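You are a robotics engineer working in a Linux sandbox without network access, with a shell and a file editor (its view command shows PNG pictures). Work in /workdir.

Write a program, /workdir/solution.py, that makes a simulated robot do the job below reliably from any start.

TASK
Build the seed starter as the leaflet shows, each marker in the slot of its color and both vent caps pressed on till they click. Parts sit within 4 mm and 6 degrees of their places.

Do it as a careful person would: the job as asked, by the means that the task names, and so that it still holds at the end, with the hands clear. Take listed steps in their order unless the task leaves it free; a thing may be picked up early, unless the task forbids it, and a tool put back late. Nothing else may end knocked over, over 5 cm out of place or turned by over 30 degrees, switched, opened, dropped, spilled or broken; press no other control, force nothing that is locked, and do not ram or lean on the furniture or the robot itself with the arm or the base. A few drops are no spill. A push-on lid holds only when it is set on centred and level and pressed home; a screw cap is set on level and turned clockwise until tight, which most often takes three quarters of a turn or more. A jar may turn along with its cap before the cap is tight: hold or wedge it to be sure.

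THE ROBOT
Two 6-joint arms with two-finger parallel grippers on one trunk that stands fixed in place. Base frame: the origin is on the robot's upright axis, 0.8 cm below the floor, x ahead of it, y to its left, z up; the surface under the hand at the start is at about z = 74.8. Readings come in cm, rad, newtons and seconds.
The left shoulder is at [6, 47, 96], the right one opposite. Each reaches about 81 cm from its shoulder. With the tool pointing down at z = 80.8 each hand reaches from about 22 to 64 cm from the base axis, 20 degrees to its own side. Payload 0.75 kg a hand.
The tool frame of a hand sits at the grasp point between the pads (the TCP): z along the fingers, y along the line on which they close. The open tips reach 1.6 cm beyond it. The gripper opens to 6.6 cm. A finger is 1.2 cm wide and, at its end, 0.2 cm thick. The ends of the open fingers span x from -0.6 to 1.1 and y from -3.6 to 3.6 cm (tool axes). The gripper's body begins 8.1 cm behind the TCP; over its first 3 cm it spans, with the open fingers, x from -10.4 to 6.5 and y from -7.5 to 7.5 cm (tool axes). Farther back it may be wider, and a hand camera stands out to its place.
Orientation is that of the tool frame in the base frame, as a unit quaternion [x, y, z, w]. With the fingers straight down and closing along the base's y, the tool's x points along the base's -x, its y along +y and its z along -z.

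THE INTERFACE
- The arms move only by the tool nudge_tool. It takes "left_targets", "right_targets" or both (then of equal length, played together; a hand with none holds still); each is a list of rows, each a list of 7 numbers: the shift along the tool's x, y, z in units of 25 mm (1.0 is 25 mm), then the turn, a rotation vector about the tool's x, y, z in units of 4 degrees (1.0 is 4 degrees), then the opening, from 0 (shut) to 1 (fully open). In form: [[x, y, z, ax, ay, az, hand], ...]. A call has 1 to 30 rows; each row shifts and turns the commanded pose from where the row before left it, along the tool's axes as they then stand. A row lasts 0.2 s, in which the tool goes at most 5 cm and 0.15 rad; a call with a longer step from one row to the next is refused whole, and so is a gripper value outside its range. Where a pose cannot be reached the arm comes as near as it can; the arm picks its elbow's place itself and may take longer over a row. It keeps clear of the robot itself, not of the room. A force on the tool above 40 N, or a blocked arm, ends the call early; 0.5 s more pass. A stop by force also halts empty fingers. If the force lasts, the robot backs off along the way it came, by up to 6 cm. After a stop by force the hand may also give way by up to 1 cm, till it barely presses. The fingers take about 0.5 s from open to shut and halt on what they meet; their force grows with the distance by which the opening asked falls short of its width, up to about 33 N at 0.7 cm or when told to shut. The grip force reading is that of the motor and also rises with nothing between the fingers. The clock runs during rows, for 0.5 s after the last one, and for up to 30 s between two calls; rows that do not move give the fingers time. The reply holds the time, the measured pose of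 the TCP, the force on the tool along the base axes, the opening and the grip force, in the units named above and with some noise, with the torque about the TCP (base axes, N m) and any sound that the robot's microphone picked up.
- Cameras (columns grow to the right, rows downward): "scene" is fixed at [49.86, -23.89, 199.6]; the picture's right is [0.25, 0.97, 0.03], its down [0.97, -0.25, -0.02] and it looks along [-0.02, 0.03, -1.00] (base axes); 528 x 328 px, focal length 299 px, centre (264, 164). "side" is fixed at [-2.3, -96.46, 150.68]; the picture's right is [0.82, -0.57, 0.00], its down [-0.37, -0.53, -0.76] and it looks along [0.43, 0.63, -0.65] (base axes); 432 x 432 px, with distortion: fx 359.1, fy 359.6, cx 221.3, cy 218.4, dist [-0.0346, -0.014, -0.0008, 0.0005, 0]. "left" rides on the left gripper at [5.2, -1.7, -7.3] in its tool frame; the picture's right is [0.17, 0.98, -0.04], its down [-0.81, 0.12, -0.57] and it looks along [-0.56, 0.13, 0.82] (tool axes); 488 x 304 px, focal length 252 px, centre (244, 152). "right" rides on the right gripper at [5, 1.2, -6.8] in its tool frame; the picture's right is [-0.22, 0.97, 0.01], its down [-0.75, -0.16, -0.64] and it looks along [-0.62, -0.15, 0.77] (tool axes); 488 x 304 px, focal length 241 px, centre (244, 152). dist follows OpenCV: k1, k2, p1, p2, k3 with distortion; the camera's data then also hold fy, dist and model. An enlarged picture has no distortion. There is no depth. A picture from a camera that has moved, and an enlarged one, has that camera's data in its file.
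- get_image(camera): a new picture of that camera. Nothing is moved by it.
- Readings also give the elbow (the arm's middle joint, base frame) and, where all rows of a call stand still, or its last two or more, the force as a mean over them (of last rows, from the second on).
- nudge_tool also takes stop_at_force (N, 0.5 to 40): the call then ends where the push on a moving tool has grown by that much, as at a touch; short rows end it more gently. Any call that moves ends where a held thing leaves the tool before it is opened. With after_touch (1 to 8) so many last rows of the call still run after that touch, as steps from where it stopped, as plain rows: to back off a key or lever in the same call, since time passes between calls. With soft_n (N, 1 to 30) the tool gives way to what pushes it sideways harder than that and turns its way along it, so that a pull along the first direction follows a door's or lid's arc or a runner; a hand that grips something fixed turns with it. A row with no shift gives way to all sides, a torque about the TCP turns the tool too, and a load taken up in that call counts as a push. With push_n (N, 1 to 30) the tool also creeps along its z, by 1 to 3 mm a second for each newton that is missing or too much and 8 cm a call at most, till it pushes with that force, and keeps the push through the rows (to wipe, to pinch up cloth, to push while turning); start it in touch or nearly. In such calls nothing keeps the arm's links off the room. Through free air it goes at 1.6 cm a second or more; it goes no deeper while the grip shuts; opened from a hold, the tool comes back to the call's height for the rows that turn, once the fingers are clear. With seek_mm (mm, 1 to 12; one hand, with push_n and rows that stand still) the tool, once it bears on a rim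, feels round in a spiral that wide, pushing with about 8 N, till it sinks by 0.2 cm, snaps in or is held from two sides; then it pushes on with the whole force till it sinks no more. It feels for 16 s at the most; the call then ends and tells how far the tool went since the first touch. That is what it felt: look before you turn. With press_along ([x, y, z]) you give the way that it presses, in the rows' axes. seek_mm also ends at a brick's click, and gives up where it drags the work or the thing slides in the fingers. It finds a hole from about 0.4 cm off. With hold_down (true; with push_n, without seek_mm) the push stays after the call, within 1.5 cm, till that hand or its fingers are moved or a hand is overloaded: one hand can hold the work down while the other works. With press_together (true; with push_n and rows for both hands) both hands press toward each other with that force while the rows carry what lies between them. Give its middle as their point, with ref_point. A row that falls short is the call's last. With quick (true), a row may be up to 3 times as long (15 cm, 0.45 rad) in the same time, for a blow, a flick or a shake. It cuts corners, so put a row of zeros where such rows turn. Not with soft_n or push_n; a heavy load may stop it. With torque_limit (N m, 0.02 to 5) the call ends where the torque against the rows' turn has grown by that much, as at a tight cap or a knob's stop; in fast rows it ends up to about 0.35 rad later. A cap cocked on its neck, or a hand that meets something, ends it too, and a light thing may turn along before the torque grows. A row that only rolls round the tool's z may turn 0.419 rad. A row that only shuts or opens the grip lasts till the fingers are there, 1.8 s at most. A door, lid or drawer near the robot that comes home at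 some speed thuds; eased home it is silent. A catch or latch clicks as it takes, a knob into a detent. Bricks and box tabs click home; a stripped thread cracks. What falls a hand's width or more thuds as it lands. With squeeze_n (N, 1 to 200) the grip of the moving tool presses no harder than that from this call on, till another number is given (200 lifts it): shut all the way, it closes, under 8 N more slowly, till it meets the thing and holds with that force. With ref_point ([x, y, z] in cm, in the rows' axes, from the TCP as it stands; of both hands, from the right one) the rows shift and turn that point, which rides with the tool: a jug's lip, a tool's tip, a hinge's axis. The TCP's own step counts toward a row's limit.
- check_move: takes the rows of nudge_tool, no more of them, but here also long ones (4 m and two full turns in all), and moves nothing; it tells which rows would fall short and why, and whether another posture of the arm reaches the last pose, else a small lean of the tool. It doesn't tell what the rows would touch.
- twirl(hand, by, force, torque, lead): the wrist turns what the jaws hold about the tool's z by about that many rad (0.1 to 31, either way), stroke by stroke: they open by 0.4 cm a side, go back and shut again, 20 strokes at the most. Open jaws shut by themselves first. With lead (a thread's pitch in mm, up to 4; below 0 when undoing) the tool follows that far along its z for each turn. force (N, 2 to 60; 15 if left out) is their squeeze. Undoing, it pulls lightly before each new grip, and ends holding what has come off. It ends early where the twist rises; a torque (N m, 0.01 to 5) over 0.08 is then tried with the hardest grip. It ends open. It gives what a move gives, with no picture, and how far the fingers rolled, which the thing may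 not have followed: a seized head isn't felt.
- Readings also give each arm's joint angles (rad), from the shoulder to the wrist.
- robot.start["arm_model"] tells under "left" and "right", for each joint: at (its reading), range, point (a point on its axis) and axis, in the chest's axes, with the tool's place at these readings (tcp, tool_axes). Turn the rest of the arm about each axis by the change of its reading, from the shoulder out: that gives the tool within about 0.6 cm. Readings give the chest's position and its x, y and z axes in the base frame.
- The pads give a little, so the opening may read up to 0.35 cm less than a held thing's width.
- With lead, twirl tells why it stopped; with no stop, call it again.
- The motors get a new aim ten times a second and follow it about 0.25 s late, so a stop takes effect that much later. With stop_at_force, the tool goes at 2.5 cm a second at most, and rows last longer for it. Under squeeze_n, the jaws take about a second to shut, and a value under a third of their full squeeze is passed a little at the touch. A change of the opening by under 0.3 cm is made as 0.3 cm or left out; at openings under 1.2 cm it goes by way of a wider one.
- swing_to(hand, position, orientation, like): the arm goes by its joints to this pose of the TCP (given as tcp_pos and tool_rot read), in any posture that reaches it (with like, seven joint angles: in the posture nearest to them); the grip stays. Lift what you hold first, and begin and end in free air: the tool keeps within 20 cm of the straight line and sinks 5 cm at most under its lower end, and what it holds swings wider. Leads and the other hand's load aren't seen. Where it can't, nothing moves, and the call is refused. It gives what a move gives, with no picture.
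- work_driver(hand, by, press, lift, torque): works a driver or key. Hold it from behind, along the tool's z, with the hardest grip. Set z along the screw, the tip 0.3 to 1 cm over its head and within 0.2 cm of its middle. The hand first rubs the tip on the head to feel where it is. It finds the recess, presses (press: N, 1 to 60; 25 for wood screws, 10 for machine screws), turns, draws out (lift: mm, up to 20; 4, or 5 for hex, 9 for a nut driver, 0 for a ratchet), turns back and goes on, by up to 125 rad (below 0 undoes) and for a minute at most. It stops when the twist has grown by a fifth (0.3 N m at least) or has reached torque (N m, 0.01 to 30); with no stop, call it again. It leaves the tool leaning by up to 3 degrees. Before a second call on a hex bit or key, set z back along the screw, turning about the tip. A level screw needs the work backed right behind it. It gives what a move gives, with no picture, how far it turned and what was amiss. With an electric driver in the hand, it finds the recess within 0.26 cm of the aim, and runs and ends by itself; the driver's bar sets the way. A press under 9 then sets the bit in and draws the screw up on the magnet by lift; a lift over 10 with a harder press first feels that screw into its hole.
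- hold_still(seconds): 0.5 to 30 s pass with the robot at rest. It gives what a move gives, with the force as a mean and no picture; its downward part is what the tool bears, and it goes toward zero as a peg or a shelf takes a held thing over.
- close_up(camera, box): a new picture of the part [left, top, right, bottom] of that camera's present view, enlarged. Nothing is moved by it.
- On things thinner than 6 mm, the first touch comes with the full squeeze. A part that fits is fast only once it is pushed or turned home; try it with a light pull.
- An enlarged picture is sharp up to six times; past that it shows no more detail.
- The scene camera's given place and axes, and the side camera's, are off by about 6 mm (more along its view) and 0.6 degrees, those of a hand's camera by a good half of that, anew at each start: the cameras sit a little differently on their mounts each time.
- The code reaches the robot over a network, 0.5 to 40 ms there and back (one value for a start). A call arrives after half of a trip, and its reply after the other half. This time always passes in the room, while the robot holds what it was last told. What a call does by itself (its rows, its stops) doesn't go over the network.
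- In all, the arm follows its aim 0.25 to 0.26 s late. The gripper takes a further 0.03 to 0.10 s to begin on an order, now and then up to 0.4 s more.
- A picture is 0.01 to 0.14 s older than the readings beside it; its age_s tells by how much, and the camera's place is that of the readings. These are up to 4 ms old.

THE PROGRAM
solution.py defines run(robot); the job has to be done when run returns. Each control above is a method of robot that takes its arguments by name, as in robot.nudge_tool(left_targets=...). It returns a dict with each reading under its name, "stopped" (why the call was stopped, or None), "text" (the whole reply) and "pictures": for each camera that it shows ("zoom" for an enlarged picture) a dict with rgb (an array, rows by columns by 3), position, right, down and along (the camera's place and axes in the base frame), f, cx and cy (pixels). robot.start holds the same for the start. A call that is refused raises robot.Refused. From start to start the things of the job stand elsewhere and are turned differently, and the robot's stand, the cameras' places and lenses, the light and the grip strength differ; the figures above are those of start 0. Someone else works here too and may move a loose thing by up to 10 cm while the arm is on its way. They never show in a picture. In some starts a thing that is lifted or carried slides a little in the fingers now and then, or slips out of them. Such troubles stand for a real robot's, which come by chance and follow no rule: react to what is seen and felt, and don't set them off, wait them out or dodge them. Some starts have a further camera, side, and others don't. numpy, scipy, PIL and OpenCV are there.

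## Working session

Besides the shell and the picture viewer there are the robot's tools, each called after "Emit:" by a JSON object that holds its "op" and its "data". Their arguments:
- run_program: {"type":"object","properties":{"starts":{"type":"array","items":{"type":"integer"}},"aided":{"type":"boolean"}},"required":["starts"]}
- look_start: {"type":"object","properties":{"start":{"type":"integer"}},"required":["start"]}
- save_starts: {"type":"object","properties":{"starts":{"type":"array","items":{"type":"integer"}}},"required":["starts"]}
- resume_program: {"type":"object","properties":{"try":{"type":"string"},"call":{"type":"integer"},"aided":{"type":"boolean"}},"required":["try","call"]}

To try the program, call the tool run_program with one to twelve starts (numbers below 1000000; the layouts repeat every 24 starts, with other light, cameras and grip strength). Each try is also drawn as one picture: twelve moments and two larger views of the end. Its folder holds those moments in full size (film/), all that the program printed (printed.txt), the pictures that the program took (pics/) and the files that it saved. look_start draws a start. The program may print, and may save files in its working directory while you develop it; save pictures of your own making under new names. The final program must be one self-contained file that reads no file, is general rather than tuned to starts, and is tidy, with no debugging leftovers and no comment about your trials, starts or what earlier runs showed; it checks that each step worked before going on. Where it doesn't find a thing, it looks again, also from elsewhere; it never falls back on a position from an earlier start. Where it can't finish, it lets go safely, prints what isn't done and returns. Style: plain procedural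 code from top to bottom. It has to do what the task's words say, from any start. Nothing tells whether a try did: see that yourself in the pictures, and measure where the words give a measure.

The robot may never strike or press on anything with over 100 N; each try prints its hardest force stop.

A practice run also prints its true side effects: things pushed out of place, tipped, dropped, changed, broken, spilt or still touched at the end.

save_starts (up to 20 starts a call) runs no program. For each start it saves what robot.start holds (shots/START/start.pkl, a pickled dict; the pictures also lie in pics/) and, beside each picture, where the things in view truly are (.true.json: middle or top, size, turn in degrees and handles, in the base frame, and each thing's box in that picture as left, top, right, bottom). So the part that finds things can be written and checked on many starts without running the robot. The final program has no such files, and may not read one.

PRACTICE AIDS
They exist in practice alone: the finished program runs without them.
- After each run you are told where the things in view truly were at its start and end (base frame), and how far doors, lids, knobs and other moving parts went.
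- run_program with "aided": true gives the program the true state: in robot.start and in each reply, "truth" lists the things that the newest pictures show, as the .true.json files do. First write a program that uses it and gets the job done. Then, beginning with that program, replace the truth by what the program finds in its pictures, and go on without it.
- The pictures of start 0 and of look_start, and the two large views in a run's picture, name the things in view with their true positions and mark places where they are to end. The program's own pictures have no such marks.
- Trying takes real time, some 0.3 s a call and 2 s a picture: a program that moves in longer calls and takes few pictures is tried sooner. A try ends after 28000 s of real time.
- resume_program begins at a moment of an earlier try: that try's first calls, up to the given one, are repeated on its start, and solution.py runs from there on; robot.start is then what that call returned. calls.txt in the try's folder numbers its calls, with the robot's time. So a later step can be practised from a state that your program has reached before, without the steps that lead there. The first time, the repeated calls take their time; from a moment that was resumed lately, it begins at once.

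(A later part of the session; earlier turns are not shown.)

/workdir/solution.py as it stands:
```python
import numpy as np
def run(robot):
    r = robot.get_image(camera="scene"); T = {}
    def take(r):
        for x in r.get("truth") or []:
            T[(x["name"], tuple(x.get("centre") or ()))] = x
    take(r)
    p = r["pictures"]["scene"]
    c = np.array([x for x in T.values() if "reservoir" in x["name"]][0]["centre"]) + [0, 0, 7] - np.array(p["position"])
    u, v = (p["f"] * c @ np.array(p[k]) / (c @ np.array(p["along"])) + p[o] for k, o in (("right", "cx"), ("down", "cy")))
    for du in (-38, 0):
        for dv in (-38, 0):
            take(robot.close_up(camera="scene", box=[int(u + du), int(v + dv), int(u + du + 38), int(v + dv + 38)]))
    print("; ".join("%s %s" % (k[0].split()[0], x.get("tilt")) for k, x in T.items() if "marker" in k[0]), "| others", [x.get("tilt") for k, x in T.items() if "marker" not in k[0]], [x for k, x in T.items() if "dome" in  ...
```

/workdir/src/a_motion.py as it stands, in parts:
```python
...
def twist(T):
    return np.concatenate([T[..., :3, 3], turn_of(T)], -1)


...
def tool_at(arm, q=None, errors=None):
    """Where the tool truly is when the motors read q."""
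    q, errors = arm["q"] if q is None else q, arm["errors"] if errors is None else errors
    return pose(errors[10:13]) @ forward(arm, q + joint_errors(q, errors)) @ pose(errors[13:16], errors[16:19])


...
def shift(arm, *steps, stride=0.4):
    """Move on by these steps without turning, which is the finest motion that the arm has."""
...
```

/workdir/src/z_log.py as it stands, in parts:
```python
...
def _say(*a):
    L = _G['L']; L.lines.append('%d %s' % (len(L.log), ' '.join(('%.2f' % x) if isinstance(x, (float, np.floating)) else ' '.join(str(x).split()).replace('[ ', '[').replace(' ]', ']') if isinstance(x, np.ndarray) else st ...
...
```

```bash
cd /workdir && ./ed <<'E'
ed('j', '    o = []\n', '', "        o.append('%d' % (573 * (left - beyond)))\n", '', "    _say('   lean push', *o)\n", '')
ed('i', '''            done = shift(arm, (left[2] + 0.55) * sinking)
            _say('   pecks', attempt + 1, 'bite', twist(inv(mouth) @ tool_at(arm) @ foot)[:3], arm["force"].round())
            return done
''', '''            _say('   pecks', attempt + 1)
            return shift(arm, (left[2] + 0.55) * sinking)
''')
E
cat > fin <<'E'
#!/bin/bash
cd /workdir; cat src/[a-y]_*.py | grep -v '_say(' > ${1:-solution.py}; python3 -m py_compile ${1:-solution.py} && wc ${1:-solution.py}
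E
chmod +x fin; ./fin /tmp/final.py; cat mk; ./mk; python3 -m py_compile solution.py
```

```text
  2459  16115 126789 /tmp/final.py
#!/bin/bash
# mk [RUN_START CALL]...: with arguments, the program resumes from the world noted at that call; UNTIL=kind stops there
cd /workdir; cat src/[a-y]_*.py src/z_log.py > solution.py
if [ -n "$1" ]; then python3 - "$@" >> solution.py <<'P'
import sys,pickle,zlib,base64
sys.path.insert(0,'/workdir/dev')
from paints import *
R={}
for r,call in zip(sys.argv[1::2],sys.argv[2::2]):
    run,L=load(r.replace('_','_start'));call=int(call)
    w=pickle.loads([w for n,w in L['worlds'] if n==call][-1])
    sc=dict(L['start']['pictures']['scene']);sc['rgb']=sc['rgb']*0
    j,v=list(views(run,L))[1];v=v();w1=wat(L,j+12);learn_paints(w1,v)
    w['paints']={k:np.uint8(x*20+.5) for k,x in w1['paints'].items()}
    R[[c['r']['clock'] for c in L['log'][:call] if 'clock' in c.get('r',{})][-1]]=(pickle.dumps(w),sc,L['start']['arm_model'])
print('_RES=%r'%base64.b64encode(zlib.compress(pickle.dumps(R))))
print('''_R=_pickle.loads(__import__('zlib').decompress(__import__('base64').b64decode(_RES)));_run2=run
def run(robot):
    _G['w'],sc,am=_R[min(_R,key=lambda t:abs(t-robot.start['clock']))];_G['start']=dict(pictures=dict(scene=sc),arm_model=am)
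    if 'left_tcp_pos' not in robot.start:_G['start']=dict(robot.hold_still(seconds=.5),**_G['start'])
    _run2(robot)
def get_bearings(world):
    w=_pickle.loads(_G['w']);world['scene']['place']=w.pop('eye');_G['world']=world
    for a,b in zip(world['arms'],w.pop('arms')):a.update(b);take_readings(a,a['robot'].start);a['view']=dict(make_picture(a['robot'].get_image(camera=a['side'])['pictures'][a['side']]),place=a['mount'])
    world.update(w);world['paints']={k:np.float32(x/20) for k,x in w['paints'].items()};map_room(world,None);world['top']=widened(paint(np.zeros(MAP_CELLS,np.uint8),world['corners'],1),.6);return True''')
P
fi
[ -n "$UNTIL" ] && cat >> solution.py <<P
@_wrap('fill_seats')
def _(f, world, kind):
    if kind == '$UNTIL': raise world['robot'].Refused('enough')
    f(world, kind)
P
[ -n "$DROPS" ] && echo "_DROPS.update($DROPS)" >> solution.py
python3 -m pyflakes solution.py 2>/dev/null | grep -v "redefinition\|_" | head; python3 -c "import ast;ast.parse(open('/workdir/solution.py').read())"
```

Emit:
{"op": "run_program", "data": {"starts": [135,136,137,138,139,140]}}

```text
start 135: the program ran to its end; ended at 2998 s after 2995 calls; force stops 0; side effects: none; picture: runs/096_start135/film.png
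truly, at the start (base frame, cm): water reservoir middle [49.4, -3.5, 76.2], turned -86.0 degrees; deck leg middle [41.2, -50.4, 77.2], turned 116.0 degrees; deck leg middle [33.9, -1.3, 77.2], turned -165.0 degrees; deck leg middle [36.9, -45.9, 77.2], turned 166.0 degrees; deck leg middle [50.6, -49.2, 77.2], turned 153.0 degrees; pot deck middle [57.0, 35.2, 76.0], turned 83.0 degrees; sown pot middle [32.8, 10.4, 77.6], turned -106.0 degrees; tomato marker middle [38.1, -26.1, 78.1], turned 98.0 degrees; sown pot middle [28.0, 29.8, 77.6], turned -162.0 degrees; squash marker middle [38.9, -29.9, 78.1], turned -82.0 degrees; sown pot middle [43.6, 31.4, 77.6], turned 22.0 degrees; basil marker middle [39.7, -37.7, 78.1], turned -82.0 degrees; sown pot middle [52.6, 17.6, 77.6], turned 76.0 degrees; carrot marker middle [37.4, -18.3, 78.1], turned -82.0 degrees; sown pot middle [42.6, 23.3, 77.6], turned -104.0 degrees; radish marker middle [39.2, -33.9, 78.1], turned -82.0 degrees
truly, at the end (base frame, cm): water reservoir middle [42.6, -0.8, 76.2], turned -120.0 degrees; deck leg middle [40.5, -11.2, 77.5], turned -165.0 degrees; deck leg middle [44.7, 9.7, 77.5], turned -165.0 degrees; deck leg middle [50.5, 6.4, 77.5], turned -108.0 degrees; deck leg middle [34.7, -7.9, 77.5], turned 160.0 degrees; pot deck middle [42.6, -0.7, 80.1], turned 60.0 degrees; sown pot middle [42.4, -7.9, 78.0], turned -111.0 degrees; tomato marker middle [33.6, -2.9, 81.9], turned 60.0 degrees; sown pot middle [42.8, 6.5, 78.0], turned 169.0 degrees; squash marker middle [36.8, 2.7, 81.9], turned -119.0 degrees; sown pot middle [39.6, 1.0, 78.0], turned 23.0 degrees; basil marker middle [39.9, 8.2, 81.9], turned -119.0 degrees; sown pot middle [36.4, -4.6, 78.0], turned 63.0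 degrees; carrot marker middle [45.3, -9.5, 81.9], turned -121.0 degrees; sown pot middle [48.7, 3.1, 78.0], turned -119.0 degrees; radish marker middle [48.4, -4.0, 81.9], turned -121.0 degrees
The seed starter is built.

start 136: the program ran to its end; ended at 1986 s after 1642 calls; force stops 0; side effects: none; picture: runs/096_start136/film.png
truly, at the start (base frame, cm): water reservoir middle [48.6, -4.9, 75.2], turned -85.0 degrees; deck leg middle [63.6, 0.6, 76.3], turned 168.0 degrees; deck leg middle [37.2, -53.7, 76.3], turned -131.0 degrees; deck leg middle [31.8, -17.8, 76.3], turned 145.0 degrees; deck leg middle [41.0, -55.6, 76.3], turned 141.0 degrees; pot deck middle [57.0, 24.2, 75.0], turned -88.0 degrees; sown pot middle [33.0, 3.2, 76.8], turned 5.0 degrees; tomato marker middle [36.1, -41.0, 77.2], turned -86.0 degrees; sown pot middle [32.2, -4.4, 76.8], turned 46.0 degrees; squash marker middle [35.3, -28.9, 77.2], turned -86.0 degrees; sown pot middle [40.7, 35.9, 76.8], turned 20.0 degrees; basil marker middle [36.4, -49.2, 77.2], turned -86.0 degrees; sown pot middle [39.9, 11.7, 76.8], turned -60.0 degrees; carrot marker middle [35.6, -32.9, 77.2], turned -86.0 degrees; sown pot middle [38.5, 22.6, 76.8], turned 162.0 degrees; radish marker middle [36.1, -45.1, 77.2], turned -86.0 degrees
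truly, at the end (base frame, cm): water reservoir middle [45.7, -5.6, 75.2], turned -107.0 degrees; deck leg middle [52.0, 3.4, 76.7], turned 111.0 degrees; deck leg middle [45.4, 5.4, 76.7], turned 12.0 degrees; deck leg middle [39.3, -14.6, 76.7], turned 154.0 degrees; deck leg middle [46.0, -16.6, 76.7], turned 137.0 degrees; pot deck middle [45.7, -5.6, 79.3], turned -107.0 degrees; sown pot middle [49.1, -6.6, 77.1], turned -44.0 degrees; tomato marker middle [54.2, -1.4, 81.2], turned 73.0 degrees; sown pot middle [47.0, -12.9, 77.1], turned 46.0 degrees; squash marker middle [52.2, -7.6, 81.2], turned -107.0 degrees; sown pot middle [40.4, -10.9, 77.1], turned -152.0 degrees; basil marker middle [50.4, -14.0, 81.2], turned 69.0 degrees; sown pot middle [42.2, -4.5, 77.1], turned -26.0 degrees; carrot marker middle [40.9, 2.7, 81.2], turned -107.0 degrees; sown pot middle [44.2, 1.7, 77.1], turned 146.0 degrees; radish marker middle [38.9, -3.6, 81.2], turned -111.0 degrees
The seed starter is built.

start 137: the program ran to its end; ended at 1891 s after 1583 calls; force stops 0; side effects: none; picture: runs/096_start137/film.png
truly, at the start (base frame, cm): water reservoir middle [49.5, 6.0, 74.7], turned 173.0 degrees; deck leg middle [45.4, -44.6, 75.7], turned -122.0 degrees; deck leg middle [64.2, -13.3, 75.7], turned 22.0 degrees; deck leg middle [32.2, -10.5, 75.7], turned 134.0 degrees; deck leg middle [50.6, -31.8, 75.7], turned 42.0 degrees; pot deck middle [53.6, 39.9, 74.5], turned -160.0 degrees; sown pot middle [28.3, 16.6, 76.2], turned 52.0 degrees; tomato marker middle [40.2, -34.4, 76.7], turned -91.0 degrees; sown pot middle [31.0, -2.1, 76.2], turned 13.0 degrees; squash marker middle [40.5, -22.3, 76.7], turned -91.0 degrees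; sown pot middle [35.9, 34.6, 76.2], turned -46.0 degrees; basil marker middle [39.7, -42.4, 76.7], turned -91.0 degrees; sown pot middle [32.3, 4.5, 76.2], turned -176.0 degrees; carrot marker middle [40.4, -26.3, 76.7], turned -91.0 degrees; sown pot middle [25.7, 39.8, 76.2], turned 176.0 degrees; radish marker middle [39.8, -38.4, 76.7], turned -91.0 degrees
truly, at the end (base frame, cm): water reservoir middle [38.9, 2.4, 74.7], turned -108.0 degrees; deck leg middle [38.9, -8.5, 76.1], turned -63.0 degrees; deck leg middle [38.9, 13.3, 76.1], turned 98.0 degrees; deck leg middle [45.5, 11.1, 76.1], turned 135.0 degrees; deck leg middle [32.4, -6.3, 76.1], turned 81.0 degrees; pot deck middle [39.0, 2.4, 78.7], turned 71.0 degrees; sown pot middle [44.4, 7.3, 76.6], turned 44.0 degrees; tomato marker middle [30.4, -1.5, 80.6], turned -107.0 degrees; sown pot middle [40.1, -4.8, 76.6], turned -8.0 degrees; squash marker middle [32.5, 4.7, 80.6], turned -113.0 degrees; sown pot middle [33.7, -2.6, 76.6], turned -64.0 degrees; basil marker middle [34.5, 10.8, 80.6], turned 71.0 degrees; sown pot middle [37.8, 9.6, 76.6], turned -179.0 degrees; carrot marker middle [43.4, -5.9, 80.6], turned -109.0 degrees; sown pot middle [35.8, 3.6, 76.6], turned 171.0 degrees; radish marker middle [45.5, 0.2, 80.6], turned 71.0 degrees
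The seed starter is built.

start 138: the program ran to its end; ended at 1444 s after 1176 calls; force stops 0; side effects: none; picture: runs/096_start138/film.png
truly, at the start (base frame, cm): water reservoir middle [47.9, -7.4, 75.0], turned -84.0 degrees; deck leg middle [62.9, -2.4, 76.0], turned 129.0 degrees; deck leg middle [31.0, -6.4, 76.0], turned 108.0 degrees; deck leg middle [32.8, -52.9, 76.0], turned -161.0 degrees; deck leg middle [31.2, -33.4, 76.0], turned -142.0 degrees; pot deck middle [73.9, 24.5, 74.8], turned 83.0 degrees; sown pot middle [34.0, -15.8, 76.5], turned -3.0 degrees; tomato marker middle [39.1, -39.3, 77.0], turned -106.0 degrees; sown pot middle [59.6, 4.6, 76.5], turned -117.0 degrees; squash marker middle [42.3, -28.1, 77.0], turned -106.0 degrees; sown pot middle [32.9, -0.3, 76.5], turned -15.0 degrees; basil marker middle [36.6, -46.7, 77.0], turned -106.0 degrees; sown pot middle [64.1, -12.5, 76.5], turned -135.0 degrees; carrot marker middle [41.2, -31.8, 77.0], turned -106.0 degrees; sown pot middle [34.5, 18.5, 76.5], turned -63.0 degrees; radish marker middle [37.7, -43.0, 77.0], turned -106.0 degrees
truly, at the end (base frame, cm): water reservoir middle [43.2, -7.1, 75.0], turned -117.0 degrees; deck leg middle [50.7, 0.4, 76.4], turned 180.0 degrees; deck leg middle [35.7, -14.5, 76.4], turned 159.0 degrees; deck leg middle [44.7, 3.4, 76.4], turned -8.0 degrees; deck leg middle [41.7, -17.6, 76.4], turned -155.0 degrees; pot deck middle [43.2, -7.2, 78.9], turned 63.0 degrees; sown pot middle [46.2, -8.8, 76.9], turned -33.0 degrees; tomato marker middle [34.4, -9.9, 80.8], turned -115.0 degrees; sown pot middle [37.3, -11.4, 76.9], turned -126.0 degrees; squash marker middle [37.3, -4.2, 80.8], turned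 -117.0 degrees; sown pot middle [43.5, -14.3, 76.9], turned 0.0 degrees; basil marker middle [40.1, 1.4, 80.8], turned -115.0 degrees; sown pot middle [49.1, -3.2, 76.9], turned -162.0 degrees; carrot marker middle [46.4, -15.9, 80.8], turned -119.0 degrees; sown pot middle [43.1, 0.0, 76.9], turned -58.0 degrees; radish marker middle [49.2, -10.2, 80.8], turned -113.0 degrees
The seed starter is built.

start 139: the program ran to its end; ended at 1742 s after 1352 calls; force stops 0; side effects: none; picture: runs/096_start139/film.png
truly, at the start (base frame, cm): water reservoir middle [55.8, -21.8, 75.6], turned 75.0 degrees; deck leg middle [43.7, -36.0, 76.7], turned 59.0 degrees; deck leg middle [28.3, -38.5, 76.7], turned -168.0 degrees; deck leg middle [31.1, -66.4, 76.7], turned -159.0 degrees; deck leg middle [22.8, -52.4, 76.7], turned -123.0 degrees; pot deck middle [72.0, 15.2, 75.4], turned -75.0 degrees; sown pot middle [41.1, 2.3, 77.2], turned 87.0 degrees; tomato marker middle [36.1, -46.3, 77.7], turned -90.0 degrees; sown pot middle [44.1, 11.5, 77.2], turned -44.0 degrees; squash marker middle [36.0, -33.7, 77.7], turned -90.0 degrees; sown pot middle [57.7, -0.6, 77.2], turned -57.0 degrees; basil marker middle [35.9, -54.7, 77.7], turned -90.0 degrees; sown pot middle [49.6, 4.5, 77.2], turned 66.0 degrees; carrot marker middle [36.0, -37.9, 77.7], turned -90.0 degrees; sown pot middle [50.8, 30.4, 77.2], turned 55.0 degrees; radish marker middle [35.8, -50.5, 77.7], turned -90.0 degrees
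truly, at the end (base frame, cm): water reservoir middle [44.2, -13.9, 75.6], turned 41.0 degrees; deck leg middle [54.8, -9.5, 77.1], turned 122.0 degrees; deck leg middle [33.7, -18.3, 77.1], turned -166.0 degrees; deck leg middle [38.5, -23.7, 77.1], turned -165.0 degrees; deck leg middle [50.0, -4.1, 77.1], turned 31.0 degrees; pot deck middle [44.4, -13.9, 79.8], turned -139.0 degrees; sown pot middle [46.7, -16.7, 77.6], turned 114.0 degrees; tomato marker middle [54.3, -14.9, 81.8], turned 42.0 degrees; sown pot middle [51.9, -12.2, 77.6], turned -23.0 degrees; squash marker middle [49.1, -19.3, 81.8], turned -139.0 degrees; sown pot middle [41.7, -21.3, 77.7], turned -40.0 degrees; basil marker middle [44.0, -23.9, 81.8], turned 42.0 degrees; sown pot middle [36.7, -15.6, 77.6], turned 104.0 degrees; carrot marker middle [44.7, -4.0, 81.8], turned -142.0 degrees; sown pot middle [47.2, -6.7, 77.6], turned -4.0 degrees; radish marker middle [39.6, -8.5, 81.8], turned 39.0 degrees
The seed starter is built.

start 140: the program ran to its end; ended at 446 s after 283 calls; force stops 0; side effects: none; picture: runs/096_start140/film.png
truly, at the start (base frame, cm): water reservoir middle [51.8, -2.1, 76.5], turned -160.0 degrees; deck leg middle [32.4, -5.5, 77.6], turned 33.0 degrees; deck leg middle [52.7, -15.1, 77.6], turned 7.0 degrees; deck leg middle [31.0, -31.1, 77.6], turned -20.0 degrees; deck leg middle [30.8, -27.1, 77.6], turned -68.0 degrees; pot deck middle [52.4, 25.8, 76.3], turned -92.0 degrees; sown pot middle [31.1, 19.1, 78.1], turned -46.0 degrees; tomato marker middle [40.8, -30.2, 78.6], turned -73.0 degrees; sown pot middle [36.4, 29.9, 78.1], turned -38.0 degrees; squash marker middle [37.2, -18.2, 78.6], turned -73.0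 degrees; sown pot middle [28.0, 37.9, 78.1], turned 43.0 degrees; basil marker middle [41.8, -34.3, 78.6], turned -73.0 degrees; sown pot middle [38.1, 19.8, 78.1], turned -57.0 degrees; carrot marker middle [38.4, -22.2, 78.6], turned -73.0 degrees; sown pot middle [36.0, 38.2, 78.1], turned -88.0 degrees; radish marker middle [43.0, -38.3, 78.6], turned -73.0 degrees
truly, at the end (base frame, cm): water reservoir middle [47.8, -2.4, 76.5], turned -137.0 degrees; deck leg middle [37.5, -7.2, 78.0], turned 34.0 degrees; deck leg middle [42.4, -12.4, 78.0], turned 52.0 degrees; deck leg middle [31.0, -31.1, 77.6], turned -20.0 degrees; deck leg middle [58.1, 2.3, 78.0], turned 34.0 degrees; pot deck middle [52.3, 26.0, 76.3], turned -92.0 degrees; sown pot middle [31.1, 19.1, 78.1], turned -46.0 degrees; tomato marker middle [40.8, -30.2, 78.6], turned -73.0 degrees; sown pot middle [36.4, 29.9, 78.1], turned -38.0 degrees; squash marker middle [37.2, -18.2, 78.6], turned -73.0 degrees; sown pot middle [28.0, 37.9, 78.1], turned 43.0 degrees; basil marker middle [41.8, -34.3, 78.6], turned -73.0 degrees; sown pot middle [38.1, 19.8, 78.1], turned -57.0 degrees; carrot marker middle [38.4, -22.2, 78.6], turned -73.0 degrees; sown pot middle [36.0, 38.2, 78.1], turned -88.0 degrees; radish marker middle [43.0, -38.3, 78.6], turned -73.0 degrees
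Not done: 1 x leg not built in, 1 x deck not built in, 6 x pot not built in, 6 x marker not built in, 1 x dome not built in, 2 x cap not built in
```

```bash
cd /workdir; python3 dev/cyc.py 096_135 096_136 096_137 096_138 096_139 | sed -E 's/( [0-9]+)+ UP/ U/g' | grep -v ' cap'; ./s 096 | grep -e '^140' ; ./s 096 | grep -o '\[[^]]*\]' | tr '\n' ' '; grep -v 'fit#' runs/096_start140/trace.txt | tail -32 | cut -c1-120
```

```text
096_135:
 774 dome w1.41 felt
 910 dome> w4.03 pushes 9
 1153 dome w4.03 U U U U U U U U U U U U place! pushes 7
 1659 dome w4.03 U U U U U U U U U U U U place! pushes 5
 2115 dome w4.03 U U U 124 120 107 96 89 71 59 50 36 8 drop@0 oS
 2229 dome> w4.03 pushes 5
 2385 dome w4.03 U U U U U U U U U U U U place! pushes 8
 2882 dome w4.03 U 117 114 87 75 61 47 40 22 21 19 18 8 drop@0 oU pU rU bU yU lU END 2995 3722s
096_136:
 761 dome w1.46 felt felt felt
 905 dome> w4.18 pushes 9
 1144 dome w4.18 U U U 114 76 75 73 71 68 39 24 25 21 16 12 drop@0 lS
 1275 dome> w4.18 pushes 8
 1502 dome w4.18 U U U 126 113 111 103 99 83 71 56 42 42 36 32 16 14 drop@0 lU bU yU pU rU oU END 1642 2419s
096_137: pushes 5
 722 dome w1.44 felt
 834 dome> w4.13 pushes 13
 1136 dome w4.13 U U U U U 122 92 75 75 73 59 55 41 42 28 24 drop@0 oS
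 1292 dome> w4.13 pushes 8
 1487 dome w4.13 116 87 69 67 57 46 46 45 38 37 32 24 drop@0 oU rU pU yU72 bU lU END 1583 2259s
096_138: pushes 5
 708 dome w1.40 down
 847 dome> w4.00 pushes 9
 1072 dome w4.00 U 127 106 91 84 71 58 46 30 21 20 15 drop@0 oU pU rU bU65 yU lU END 1176 1677s
096_139:
 844 dome w1.50 down
 965 dome> w4.31 pushes 5
 1108 dome w4.31 121 108 93 78 64 46 45 42 37 29 19 6 drop@0 lU yU rU bU
 1187 dome> w4.31 pushes 1
 1268 dome w4.31 116 102 89 77 64 43 39 25 22 15 drop@0 lU yU rU bU pU oU END 1352 1972s
140: | | | legR> resL> | legR.f legR[PICK!@142] | legR.f legR.ff | | | | | | | | 556s Not done: 1 x leg not built in, 1 x deck not built in, 6 x pot not built in, 6 x marker not built in
[place!@1445] [place!@1967] [place!@2695] [nohome@779] [reach@167] [reach@169] [reach@171] [PICK!@176] [place!@364] [PICK!@142] 136   TEXT the right : [-0.24, -0.15, -1.46] | stop 3 (right hand): it sank; the commanded pose is now the measured one
136    felt [0.05 0.03 -0.08 -0.03 -0.01 0.] [-5. -5. 7.]
140    confirm 0.81 [-0.02 0.07 -0.02] 0.03
140  place ok
140 PICK leg right [31. -31.] lean 0.25 w 1.40 to 0
142  PICK FAILED width 3.16
153 SURVEY 22 leg(91,-62)
153 PICK leg right [53. -15.] lean 0.25 w 1.40 to 0
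159  picked width 1.26
172    pecks 6
174   TEXT the right : [-0.03, -0.01, -1.46] | stop 3 (right hand): it sank; the commanded pose is now the measured one
174    felt [0.14 0.02 -0.06 -0.01 -0.03 -0.] [-2. -4. 9.]
178    confirm 0.54 [0.07 0.04 -0.06] 0.04
178  place ok
178 PICK leg right [30. -10.] lean 0.25 w 1.40 to 1
184  picked width 1.26
194    pecks 3
196   TEXT the right : [-0.02, -0.06, -0.68] | stop 3 (right hand): it sank; the commanded pose is now the measured one
196    felt [0.09 0.1 0.67 0.02 -0.02 -0.] [-2. -3. 9.]
197   TEXT the right : [-0.04, -0.13, -0.76] | stop 3 (right hand): it sank; the commanded pose is now the measured one
197    felt [0.16 0.11 -0.11 0.04 -0.02 0.01] [-2. -1. 10.]
201    confirm 0.50 [0.07 -0.04 -0.08] 0.05
201  place ok
212 SURVEY 22
222 SURVEY 22
232 SURVEY 22
242 SURVEY 22
252 SURVEY 22
262 SURVEY 22
272 SURVEY 22
282 SURVEY 22
283 END real 556 cpu 170
```

```bash
cd /workdir && grep -E '^14[0-3] .*fit#' runs/096_start140/trace.txt; cat src/d_survey.py
```

```text
140     fit#97 confirm 0.81 29 [-0.14 0.2 0.07] [-0.3 0.1 -0.1]
140     fit#98 spot_host 0.95 72 [-0.18 -0.08 0.15] [-0. 0.3 0.3]
142     fit#100 spot 0.39 13 [0.04 0.01 -0.02] [0. -0. -0.]
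# ---------------------------------------------------------------- finding everything from above

CORNER, EXTENT, DOTS = np.array([12.0, -86.0]), (80, 156), 10
HUE_ANGLES = {"red": 0.05, "orange": 1.0, "yellow": 1.75, "lime": 3.05, "blue": -2.2, "pink": -1.2}


def patches(mask, least_area):
    contours = cv2.findContours(mask, cv2.RETR_EXTERNAL, cv2.CHAIN_APPROX_SIMPLE)[0]
    return [contour for contour in contours if cv2.contourArea(contour) > least_area * DOTS ** 2]


def contrast_maps(view):
    """How much paler, darker and greener than the table each pixel is, and where the table is."""
    hue = view["hue"]
    middle = (slice(23 * DOTS, 56 * DOTS, 4), slice(30 * DOTS, 125 * DOTS, 4))
    wood = np.median(hue[middle][view["rgb"][middle].min(-1) > 0], axis=0)
    toward_white = np.array([0, -0.05]) - wood[:2]
    pale = (hue[..., :2] - wood[:2]) @ np.float32(toward_white / (toward_white @ toward_white))
    dark = wood[2] - hue[..., 2]
    plain = (abs(pale + 0.2) < 0.65) & (abs(hue[..., 0] - wood[0]) < 0.13) & (abs(dark) < 0.25)
    plain = cv2.morphologyEx(plain.astype(np.uint8), cv2.MORPH_OPEN, np.ones((9, 9)))
    top = np.vstack(patches(plain, 40) or [np.zeros((1, 1, 2), np.int32)])
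    view["table"] = cv2.dilate(cv2.fillConvexPoly(np.zeros_like(plain), cv2.convexHull(top), 1), np.ones((41, 41))) > 0
    view["dark"], view["plain"], view["wood"] = dark, plain, wood
    view["paper"] = (pale > 0.4) & (dark < 0.1)
    view["pale"] = (0.7 * pale.clip(0, 1) * np.clip(3 - 10 * dark, 0, 1) + (3 * (cv2.blur(dark, (45, 45)) - dark)).clip(-0.1, 0.3))
    view["green"] = np.clip(2.5 * (min(wood[0] - 0.1, -0.03) - hue[..., 0]), 0, 1)
    view["clay"] = np.maximum(4 * (hue[..., 0] - wood[0] - 0.1), 4 * dark * (hue[..., 0] > wood[0] - 0.08)).clip(0, 1)


def top_view(tiles, table, least_score=0.3):
    """Join pictures taken from one place into one that looks straight down, with DOTS pixels to a cm of the table."""
    eye = tiles[0]["place"][:3, 3]
    x, y = np.mgrid[:EXTENT[0] * DOTS, :EXTENT[1] * DOTS].astype(np.float32) / DOTS
    ground = np.dstack([x + CORNER[0], y + CORNER[1], np.full_like(x, table)])
    rgb = np.zeros(ground.shape, np.float32)
    for tile in tiles:
        pixels, image = project(tile, ground), tile["rgb"].copy()
        for _, outline, _ in tile["screens"]:
            cv2.fillConvexPoly(image, np.int32(outline), 0)
        shown = within(tile, pixels, 0) & (size(ground - eye) < 1.45 * (eye[2] - table))
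        rgb[shown] = sample(image, pixels)[shown]
    cy, cx = 0.5 + DOTS * (eye[:2] - CORNER)
    view = make_picture({"rgb": rgb, "position": eye, "right": (0, 1, 0), "down": (1, 0, 0), "along": -UP,
                         "f": DOTS * (eye[2] - table), "cx": cx, "cy": cy})
    contrast_maps(view)
    view["least score"] = least_score
    return view


def peaks(image, allowed, radius, count):
    """Pixels at which blobs of about this radius stand out most."""
    small = cv2.resize(image.astype(np.float32), None, fx=0.5, fy=0.5, interpolation=cv2.INTER_AREA)
    spots = cv2.GaussianBlur(small, (0, 0), 0.3 * radius * DOTS) - cv2.GaussianBlur(small, (0, 0), 0.8 * radius * DOTS)
    rows, columns = np.nonzero((spots == cv2.dilate(spots, np.ones((11, 11)))) & allowed[::2, ::2] & (spots > 0.02))
    return (2.0 * np.c_[columns, rows] + 0.5)[np.argsort(-spots[rows, columns])[:count]]


def covered(view, lumps, T):
    mask = np.zeros(view["rgb"].shape[:2], np.uint8)
    for corners in lumps:
        cv2.fillConvexPoly(mask, cv2.convexHull(np.int32(project(view, carry(T, corners)).round())), 1)
    return mask


def frame_guesses(world, view, kind):
    """Rough poses and sizes: the reservoir shows as a frame with one big hole, the deck as one with six small ones."""
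    least, most, number = (180, 330, 1) if kind == "reservoir" else (10, 22, 6)
    guesses = []
    for level in (0.1, 0.15, 0.22, 0.3):
        frame = view["dark"] + (kind == "reservoir") * view["green"] / 2 > level
        contours, tree = cv2.findContours(np.uint8(frame), cv2.RETR_CCOMP, cv2.CHAIN_APPROX_SIMPLE)
        holes = [(tree[0, k, 3], contour) for k, contour in enumerate(contours)
                 if tree[0, k, 3] >= 0 and least < cv2.contourArea(contour) / DOTS ** 2 < most]
        for _, group in itertools.groupby(holes, key=lambda hole: hole[0]):
            group = [contour for _, contour in group]
            if abs(len(group) - number) <= 1:
                a, b, c, _ = ray_hit(view, cv2.boxPoints(cv2.minAreaRect(np.vstack(group))), world["table"])
                along = max(b - a, c - b, key=size)
                if 15.5 < size(along) < 21.5:
                    guesses.append((flat(*(a + c) / 2, np.arctan2(along[1], along[0])), size(along) / 18.7))
    return guesses


def find_scale(world, view):
    """The size of the parts: a model of the wrong size fits the reservoir only above or below the table."""
    best, height = (0, None), view["place"][2, 3]
    for guess, scale in frame_guesses(world, view, "reservoir") + [(thing["pose"], 1.0) for thing in all_of(world, "reservoir")]:
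        found = locate([view], moved(reservoir_shape(), np.eye(4), scale), guess, (3, 3, 5, 0.002, 0.002, 0.1))
        if found["share"] > 0.4:
            best = max(best, (found["count"], scale * (height - world["table"]) / (height - found["pose"][2, 3])))
    return best[1]


def find_frame(world, view, thing):
    shape = shape_of(world, thing)
    finds = [locate([view], shape, guess @ swivel(turn), (1, 1, 0.01, 0.002, 0.002, 0.1), 1.5, np.arange(-0.09, 0.1, 0.03))
             for guess, _ in frame_guesses(world, view, thing["kind"]) for turn in (0, np.pi)]
    return max((found for found in finds if found["share"] > 0.4), key=lambda found: found["count"], default=None)


def find_dome(world, view, free):
    shape, lid = shape_of(world, {"kind": "dome"}), 9 * world["scale"]
    finds = [locate([view], shape, flat(*ray_hit(view, pixel, world["table"] + lid) - lid * UP), (1, 1, 0.01, 0.002, 0.002, 9),
                    2.6, np.arange(-1.6, 1.6, 0.04)) for pixel in peaks(view["green"] * free, free, 1.3, 8)]
    return max((found for found in finds if found["share"] > 0.5), key=lambda found: found["count"], default=None)


def find_leaflet(world, view, free):
    """Corners of the leaflet as they show on the table."""
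    paper = cv2.morphologyEx(np.uint8(view["paper"] & free), cv2.MORPH_OPEN, np.ones((5, 5)))
    ahead = project(view, np.array([76, -10, world["table"]])).tolist()
    sheet = max(patches(paper, 80), key=lambda patch: cv2.pointPolygonTest(patch, ahead, True), default=None)
    return None if sheet is None else ray_hit(view, cv2.convexHull(sheet)[:, 0], world["table"])


def colour_maps(view, colours):
    """For each marker colour, how far each pixel stands out from its surroundings toward that hue."""
    change = (view["hue"] - colour_space(cv2.medianBlur(view["rgb"].astype(np.uint8), 41)))[..., :2]
    angle, strength = np.arctan2(change[..., 1], change[..., 0]), size(change)
    strength = strength ** 2 / (strength ** 2 + 0.25 ** 2)
    return {colour: np.float32(strength * np.exp(-(wrap(angle - HUE_ANGLES[colour]) / 0.6) ** 2)) for colour in colours}


def find_rack(world, view, free, colours, yaws):
    """The pose of the rack, and the number of the holder in which each colour stands."""
    scale = world["scale"]
    level = world["table"] + (RACK_FLOOR + 4.5) * scale
    maps = {colour: cv2.blur(cv2.dilate(image * free, np.ones((5, 5))), (3, 3)) for colour, image in colour_maps(view, colours).items()}
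    anchors = [ray_hit(view, pixel, level) for colour in colours for pixel in peaks(maps[colour], free, 1.0, 2)]
    best_score, best = 0.0, None
    for anchor, yaw, holder in itertools.product(anchors, yaws, range(6)):
        along = np.array([np.cos(yaw), np.sin(yaw), 0]) * scale
        steps = (np.arange(6)[:, None] - holder) * RACK_PITCH + np.linspace(-1.4, 1.4, 7)
        pixels = project(view, anchor + steps[..., None] * along)
        fits = np.sqrt([abs(sample(maps[colour], pixels).mean(1)) for colour in colours])
        rows, holders = linear_sum_assignment(-fits)
        if fits[rows, holders].sum() > best_score:
            best_score = fits[rows, holders].sum()
            middle = anchor + (2.5 - holder) * RACK_PITCH * along
            best = flat(*middle[:2], world["table"], yaw), dict(zip(colours, holders))
    return best


def find_fallen(world, view, thing):
    """Look for a large part around where it was lost: level on the table or in its seat, or else at a slant on others."""
    T, kind, shape = thing["pose"], thing["kind"], shape_of(world, thing)
    turns, level = np.arange(-0.6, 0.61, 0.06), (9, 9, 0.01, 0.002, 0.002, 1)
    rests = [flat(*T[:2, 3], world["table"], yaw_of(T))]
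    rests += [flat(*(pose_of(host) @ seat_poses(world, kind)[0])[:3, 3], yaw_of(T)) for host in all_of(world, SEATS.get(kind, [None])[0])]
    finds = [locate([view], shape, rest, level, radius, turns) for rest in rests for radius in (2, 14)]
    for height, roll, pitch in itertools.product((0.5, 4.5), (-0.4, -0.2, 0, 0.2, 0.4), (-0.3, 0, 0.3)):
        pivot = raised(rests[0], height)
        found = locate([view], shape, pivot @ pose(turn=(roll, pitch, 0)), (9, 9, 2, 0.15, 0.15, 1), 14, turns, pivot=pivot)
        found = locate([view], shape, found["pose"], (2, 2, 2, 0.15, 0.15, 0.1), 1.2, np.arange(-0.09, 0.1, 0.03))
        finds.append(dict(found, count=0.93 * found["count"]))
    return max((found for found in finds if found["share"] > 0.45), key=lambda found: found["count"], default=None)


def colour_bins(view):
    return tuple(np.moveaxis(((view["hue"] - (-1.2, -1.2, 0.6)) * 25).clip(0, 59).astype(int), -1, 0))


def learn_paints(world, view):
    """Learn from the pots and the deck's slots how likely a pixel of each colour is to show clay, soil or a marker."""
    def area(kind, corners):
        return np.any([covered(view, [corners * world["scale"]], pose_of(thing)) for thing in all_of(world, kind)], axis=0)

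    masks = {colour: area("deck", block(2.05, 0.45, [0.5], x, y)) & ~area("deck", block(0.8, 0.35, [1.68], x, y)) for colour, (x, y) in zip(COLOURS, SLOTS)}
    masks["soil"] = area("pot", lathe((2.0, 5.65)))
    masks["clay"] = area("pot", lathe((1.7, 0), (2.45, 6.2))) & ~area("pot", lathe((2.35, 6.2)))
    masks["rack"] = area("rack", LUMPS["rack"][0]) & ~area("marker", block(1.7, 0.9, [2, 5.6]))
    masks["other"] = view["table"] & ~area("pot", lathe((2.1, 0), (2.8, 6.2))) & ~area("deck", block(9.5, 8.2, [0.5, 1.7]))
    counts, bins = np.zeros((len(masks), 60, 60, 60), np.float32), colour_bins(view)
    for table, mask in zip(counts, masks.values()):
        np.add.at(table, tuple(index[mask] for index in bins), 1 / (1 + np.sum(mask)))
    counts[-1] *= 3
    counts[-4] += np.mean([np.roll(counts[-4], -shade, -1) for shade in range(12)], axis=0)
    density = gaussian_filter(counts, (0, 1.2, 1.2, 1.5)) + 0.2 * gaussian_filter(counts, (0, 3, 3, 3))
    world["paints"] = dict(zip(masks, density / (density.sum(0) + 1e-6)))


def best_cover(view, evidence, shape, poses, point):
    """Among poses about a point, the one whose picture covers the evidence best when shifted a little, and how well."""
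    pixel, best = project(view, point), (0.0, poses[0], 0.0)
    crops = [cv2.getRectSubPix(image, (151, 151), pixel.tolist()) for image in evidence]
    stencil = dict(view, centre=view["centre"] - pixel + 50, rgb=view["rgb"][:101, :101])
    for T in poses:
        body = covered(stencil, [part["corners"] for part in shape], T)
        layers = [(crops[0], body), (-np.max(crops, 0).clip(0), cv2.dilate(body, np.ones((11, 11))) - cv2.dilate(body, np.ones((3, 3))))]
        if len(crops) > 1 and carry(inv(T), view["place"][:3, 3])[2] > 6:
            layers.append((crops[1] - crops[0], covered(stencil, [shape[2]["corners"]], T) & covered(stencil, [shape[3]["corners"]], T)))
        _, total, _, at = cv2.minMaxLoc(sum(cv2.matchTemplate(crop, np.float32(mask), cv2.TM_CCORR) for crop, mask in layers))
        if total > best[0]:
            best = total, pose(ray_hit(view, pixel + at - 25, point[2]) - point) @ T, total / body.sum()
    return best[1:]


def come_to_rest(view, heights, points, poses):
    """Let a part sink along the line of sight in each of these poses till it touches something. Gives the one that sinks deepest."""
    ray = view["place"][:3, 3] - poses[0, :3, 3]
    falls = flat(*np.outer(ray / ray[2], np.arange(8, -16, -0.05)))[:, None] @ poses
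    depths = (headroom(heights, falls, points) < 0).argmax(0)
    return falls[depths.max() - 1, depths.argmax()]


def find_by_paint(world, view, free, thing):
    """Look for pots, or for a marker that is not upright, by the pixels of their colours. They may rest anyhow and on anything."""
    shape, bins = shape_of(world, thing), colour_bins(view)
    heights = height_maps(dict(world, things=all_of(world, "pot", "rack", *LARGE)))[0]
    potted, middle = thing["kind"] == "pot", pose(3.4 * world["scale"] * UP)
    shares = [sum(world["paints"][name][bins] for name in names) for names in ([("clay", "orange"), ("soil",)] if potted else [(thing["colour"],)])]
    evidence = [np.float32(free) * (3 * cv2.morphologyEx(share, cv2.MORPH_CLOSE, np.ones((5, 5))) - 1).clip(-1, 1) for share in shares]
    turns = swivel(np.arange(0, 6.2, 0.21 if potted else 0.1))[:, None] @ swivel(np.arange(0, 3.2, 0.24) if potted else [np.pi / 2], 0)
    points = lathe(*np.linspace((1.7, 0), (2.35, 6.2), 6)) if potted else np.vstack([block(0.4, 0.15, np.arange(0.2, 5.6, 0.4)), block(1.3, 0.15, [3.6, 5.4])])
    rocks = middle @ [pose(turn=(pitch, 0, roll)) for roll in (0, 0.3, -0.3) for pitch in (0, 0.16, -0.16, 0.32, -0.32, 0.48, -0.48)] @ inv(middle)
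    slack, finds = (0.2, 0.2, 0.01, *[0.06 if potted else 0.002] * 2, 0.08), []
    blobs = np.max(evidence, 0).clip(0)
    for pixel in peaks(blobs, cv2.blur(blobs, (19, 19)) > 0.6, 2.5 if potted else 1.5, 4):
        point = ray_hit(view, pixel, min(map_value(heights, ray_hit(view, pixel, world["table"] + 5)), world["table"] + 7) + 2.4 * potted)
        T, score = best_cover(view, evidence, shape, pose(point) @ turns.reshape(-1, 4, 4) @ inv(middle), point)
        if score > 0.35 and map_value(world["room"], point) < world["table"] + 5:
            found = max((locate([view], shape, T @ rock, slack, pivot=pose((T @ middle)[:3, 3])) for rock in rocks[:7 if potted else 1]), key=merit)
            T = come_to_rest(view, heights, points * world["scale"], found["pose"] @ rocks[:1 if potted else None])
            evidence = [image * (1 - covered(view, [part["corners"] for part in shape], T)) for image in evidence]
            finds.append(dict(thing, pose=T, score=(score + found["share"]) / 2, fallen=True, host=None))
    return [found for found in finds if found["score"] > 0.55]


def find_small(world, view, free, image, kinds, radius, perch=None):
    """Try each kind of thing, in each way that it can rest, on the blobs of an image: on the table, or at the height of a perch."""
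    finds = []
    for pixel in np.vstack([peaks(image, free, share * radius, 5 if perch else 25) for share in (0.8, 0.45)]):
        if any(found["score"] > 0.5 and found["mask"][int(pixel[1]), int(pixel[0])] for found in finds):
            continue
        tries = []
        for kind in kinds:
            shape = shape_of(world, {"kind": kind})
            for rest in RESTS[kind]:
                rest, lying = sized(world, rest), tilt_of(rest) > 0.1
                middle = carry(rest, LUMPS[kind][0])[:, 2].max() / 2
                spot = flat(*ray_hit(view, pixel, (perch or world["table"]) + middle))
                slack = (1, 1, 0.05, 0.002, 0.002, 9 if lying else 0.002)
                found = locate([view], shape, raised(spot, -middle) @ rest, slack, radius, np.arange(0, 6.2, 0.26) if lying else (0.0,), pivot=spot)
                inner = covered(view, [part["corners"] for part in shape], found["pose"])
                near = cv2.dilate(inner, np.ones((11, 11)))
                contrast = max(0.0, 0.05 + cv2.mean(image, inner)[0] - cv2.mean(image, near - inner)[0])
                on_table = 0.4 if perch else 0.1 + cv2.mean(view["plain"], cv2.dilate(near, np.ones((41, 41))) - near)[0]
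                score = found["share"] * (contrast * on_table) ** 0.2 * (0.85 if lying and not perch else 1)
                tries.append({"kind": kind, "pose": found["pose"], "score": score, "mask": inner, "fallen": bool(perch)})
        finds.append(max(tries, key=lambda found: found["score"]))
    kept, taken = [], np.zeros(image.shape, np.uint8)
    for found in sorted(finds, key=lambda found: -found["score"]):
        mask = found.pop("mask")
        if found["score"] > view["least score"] and cv2.mean(taken, mask)[0] < 0.4:
            kept.append(found)
            taken |= mask
    return kept
```

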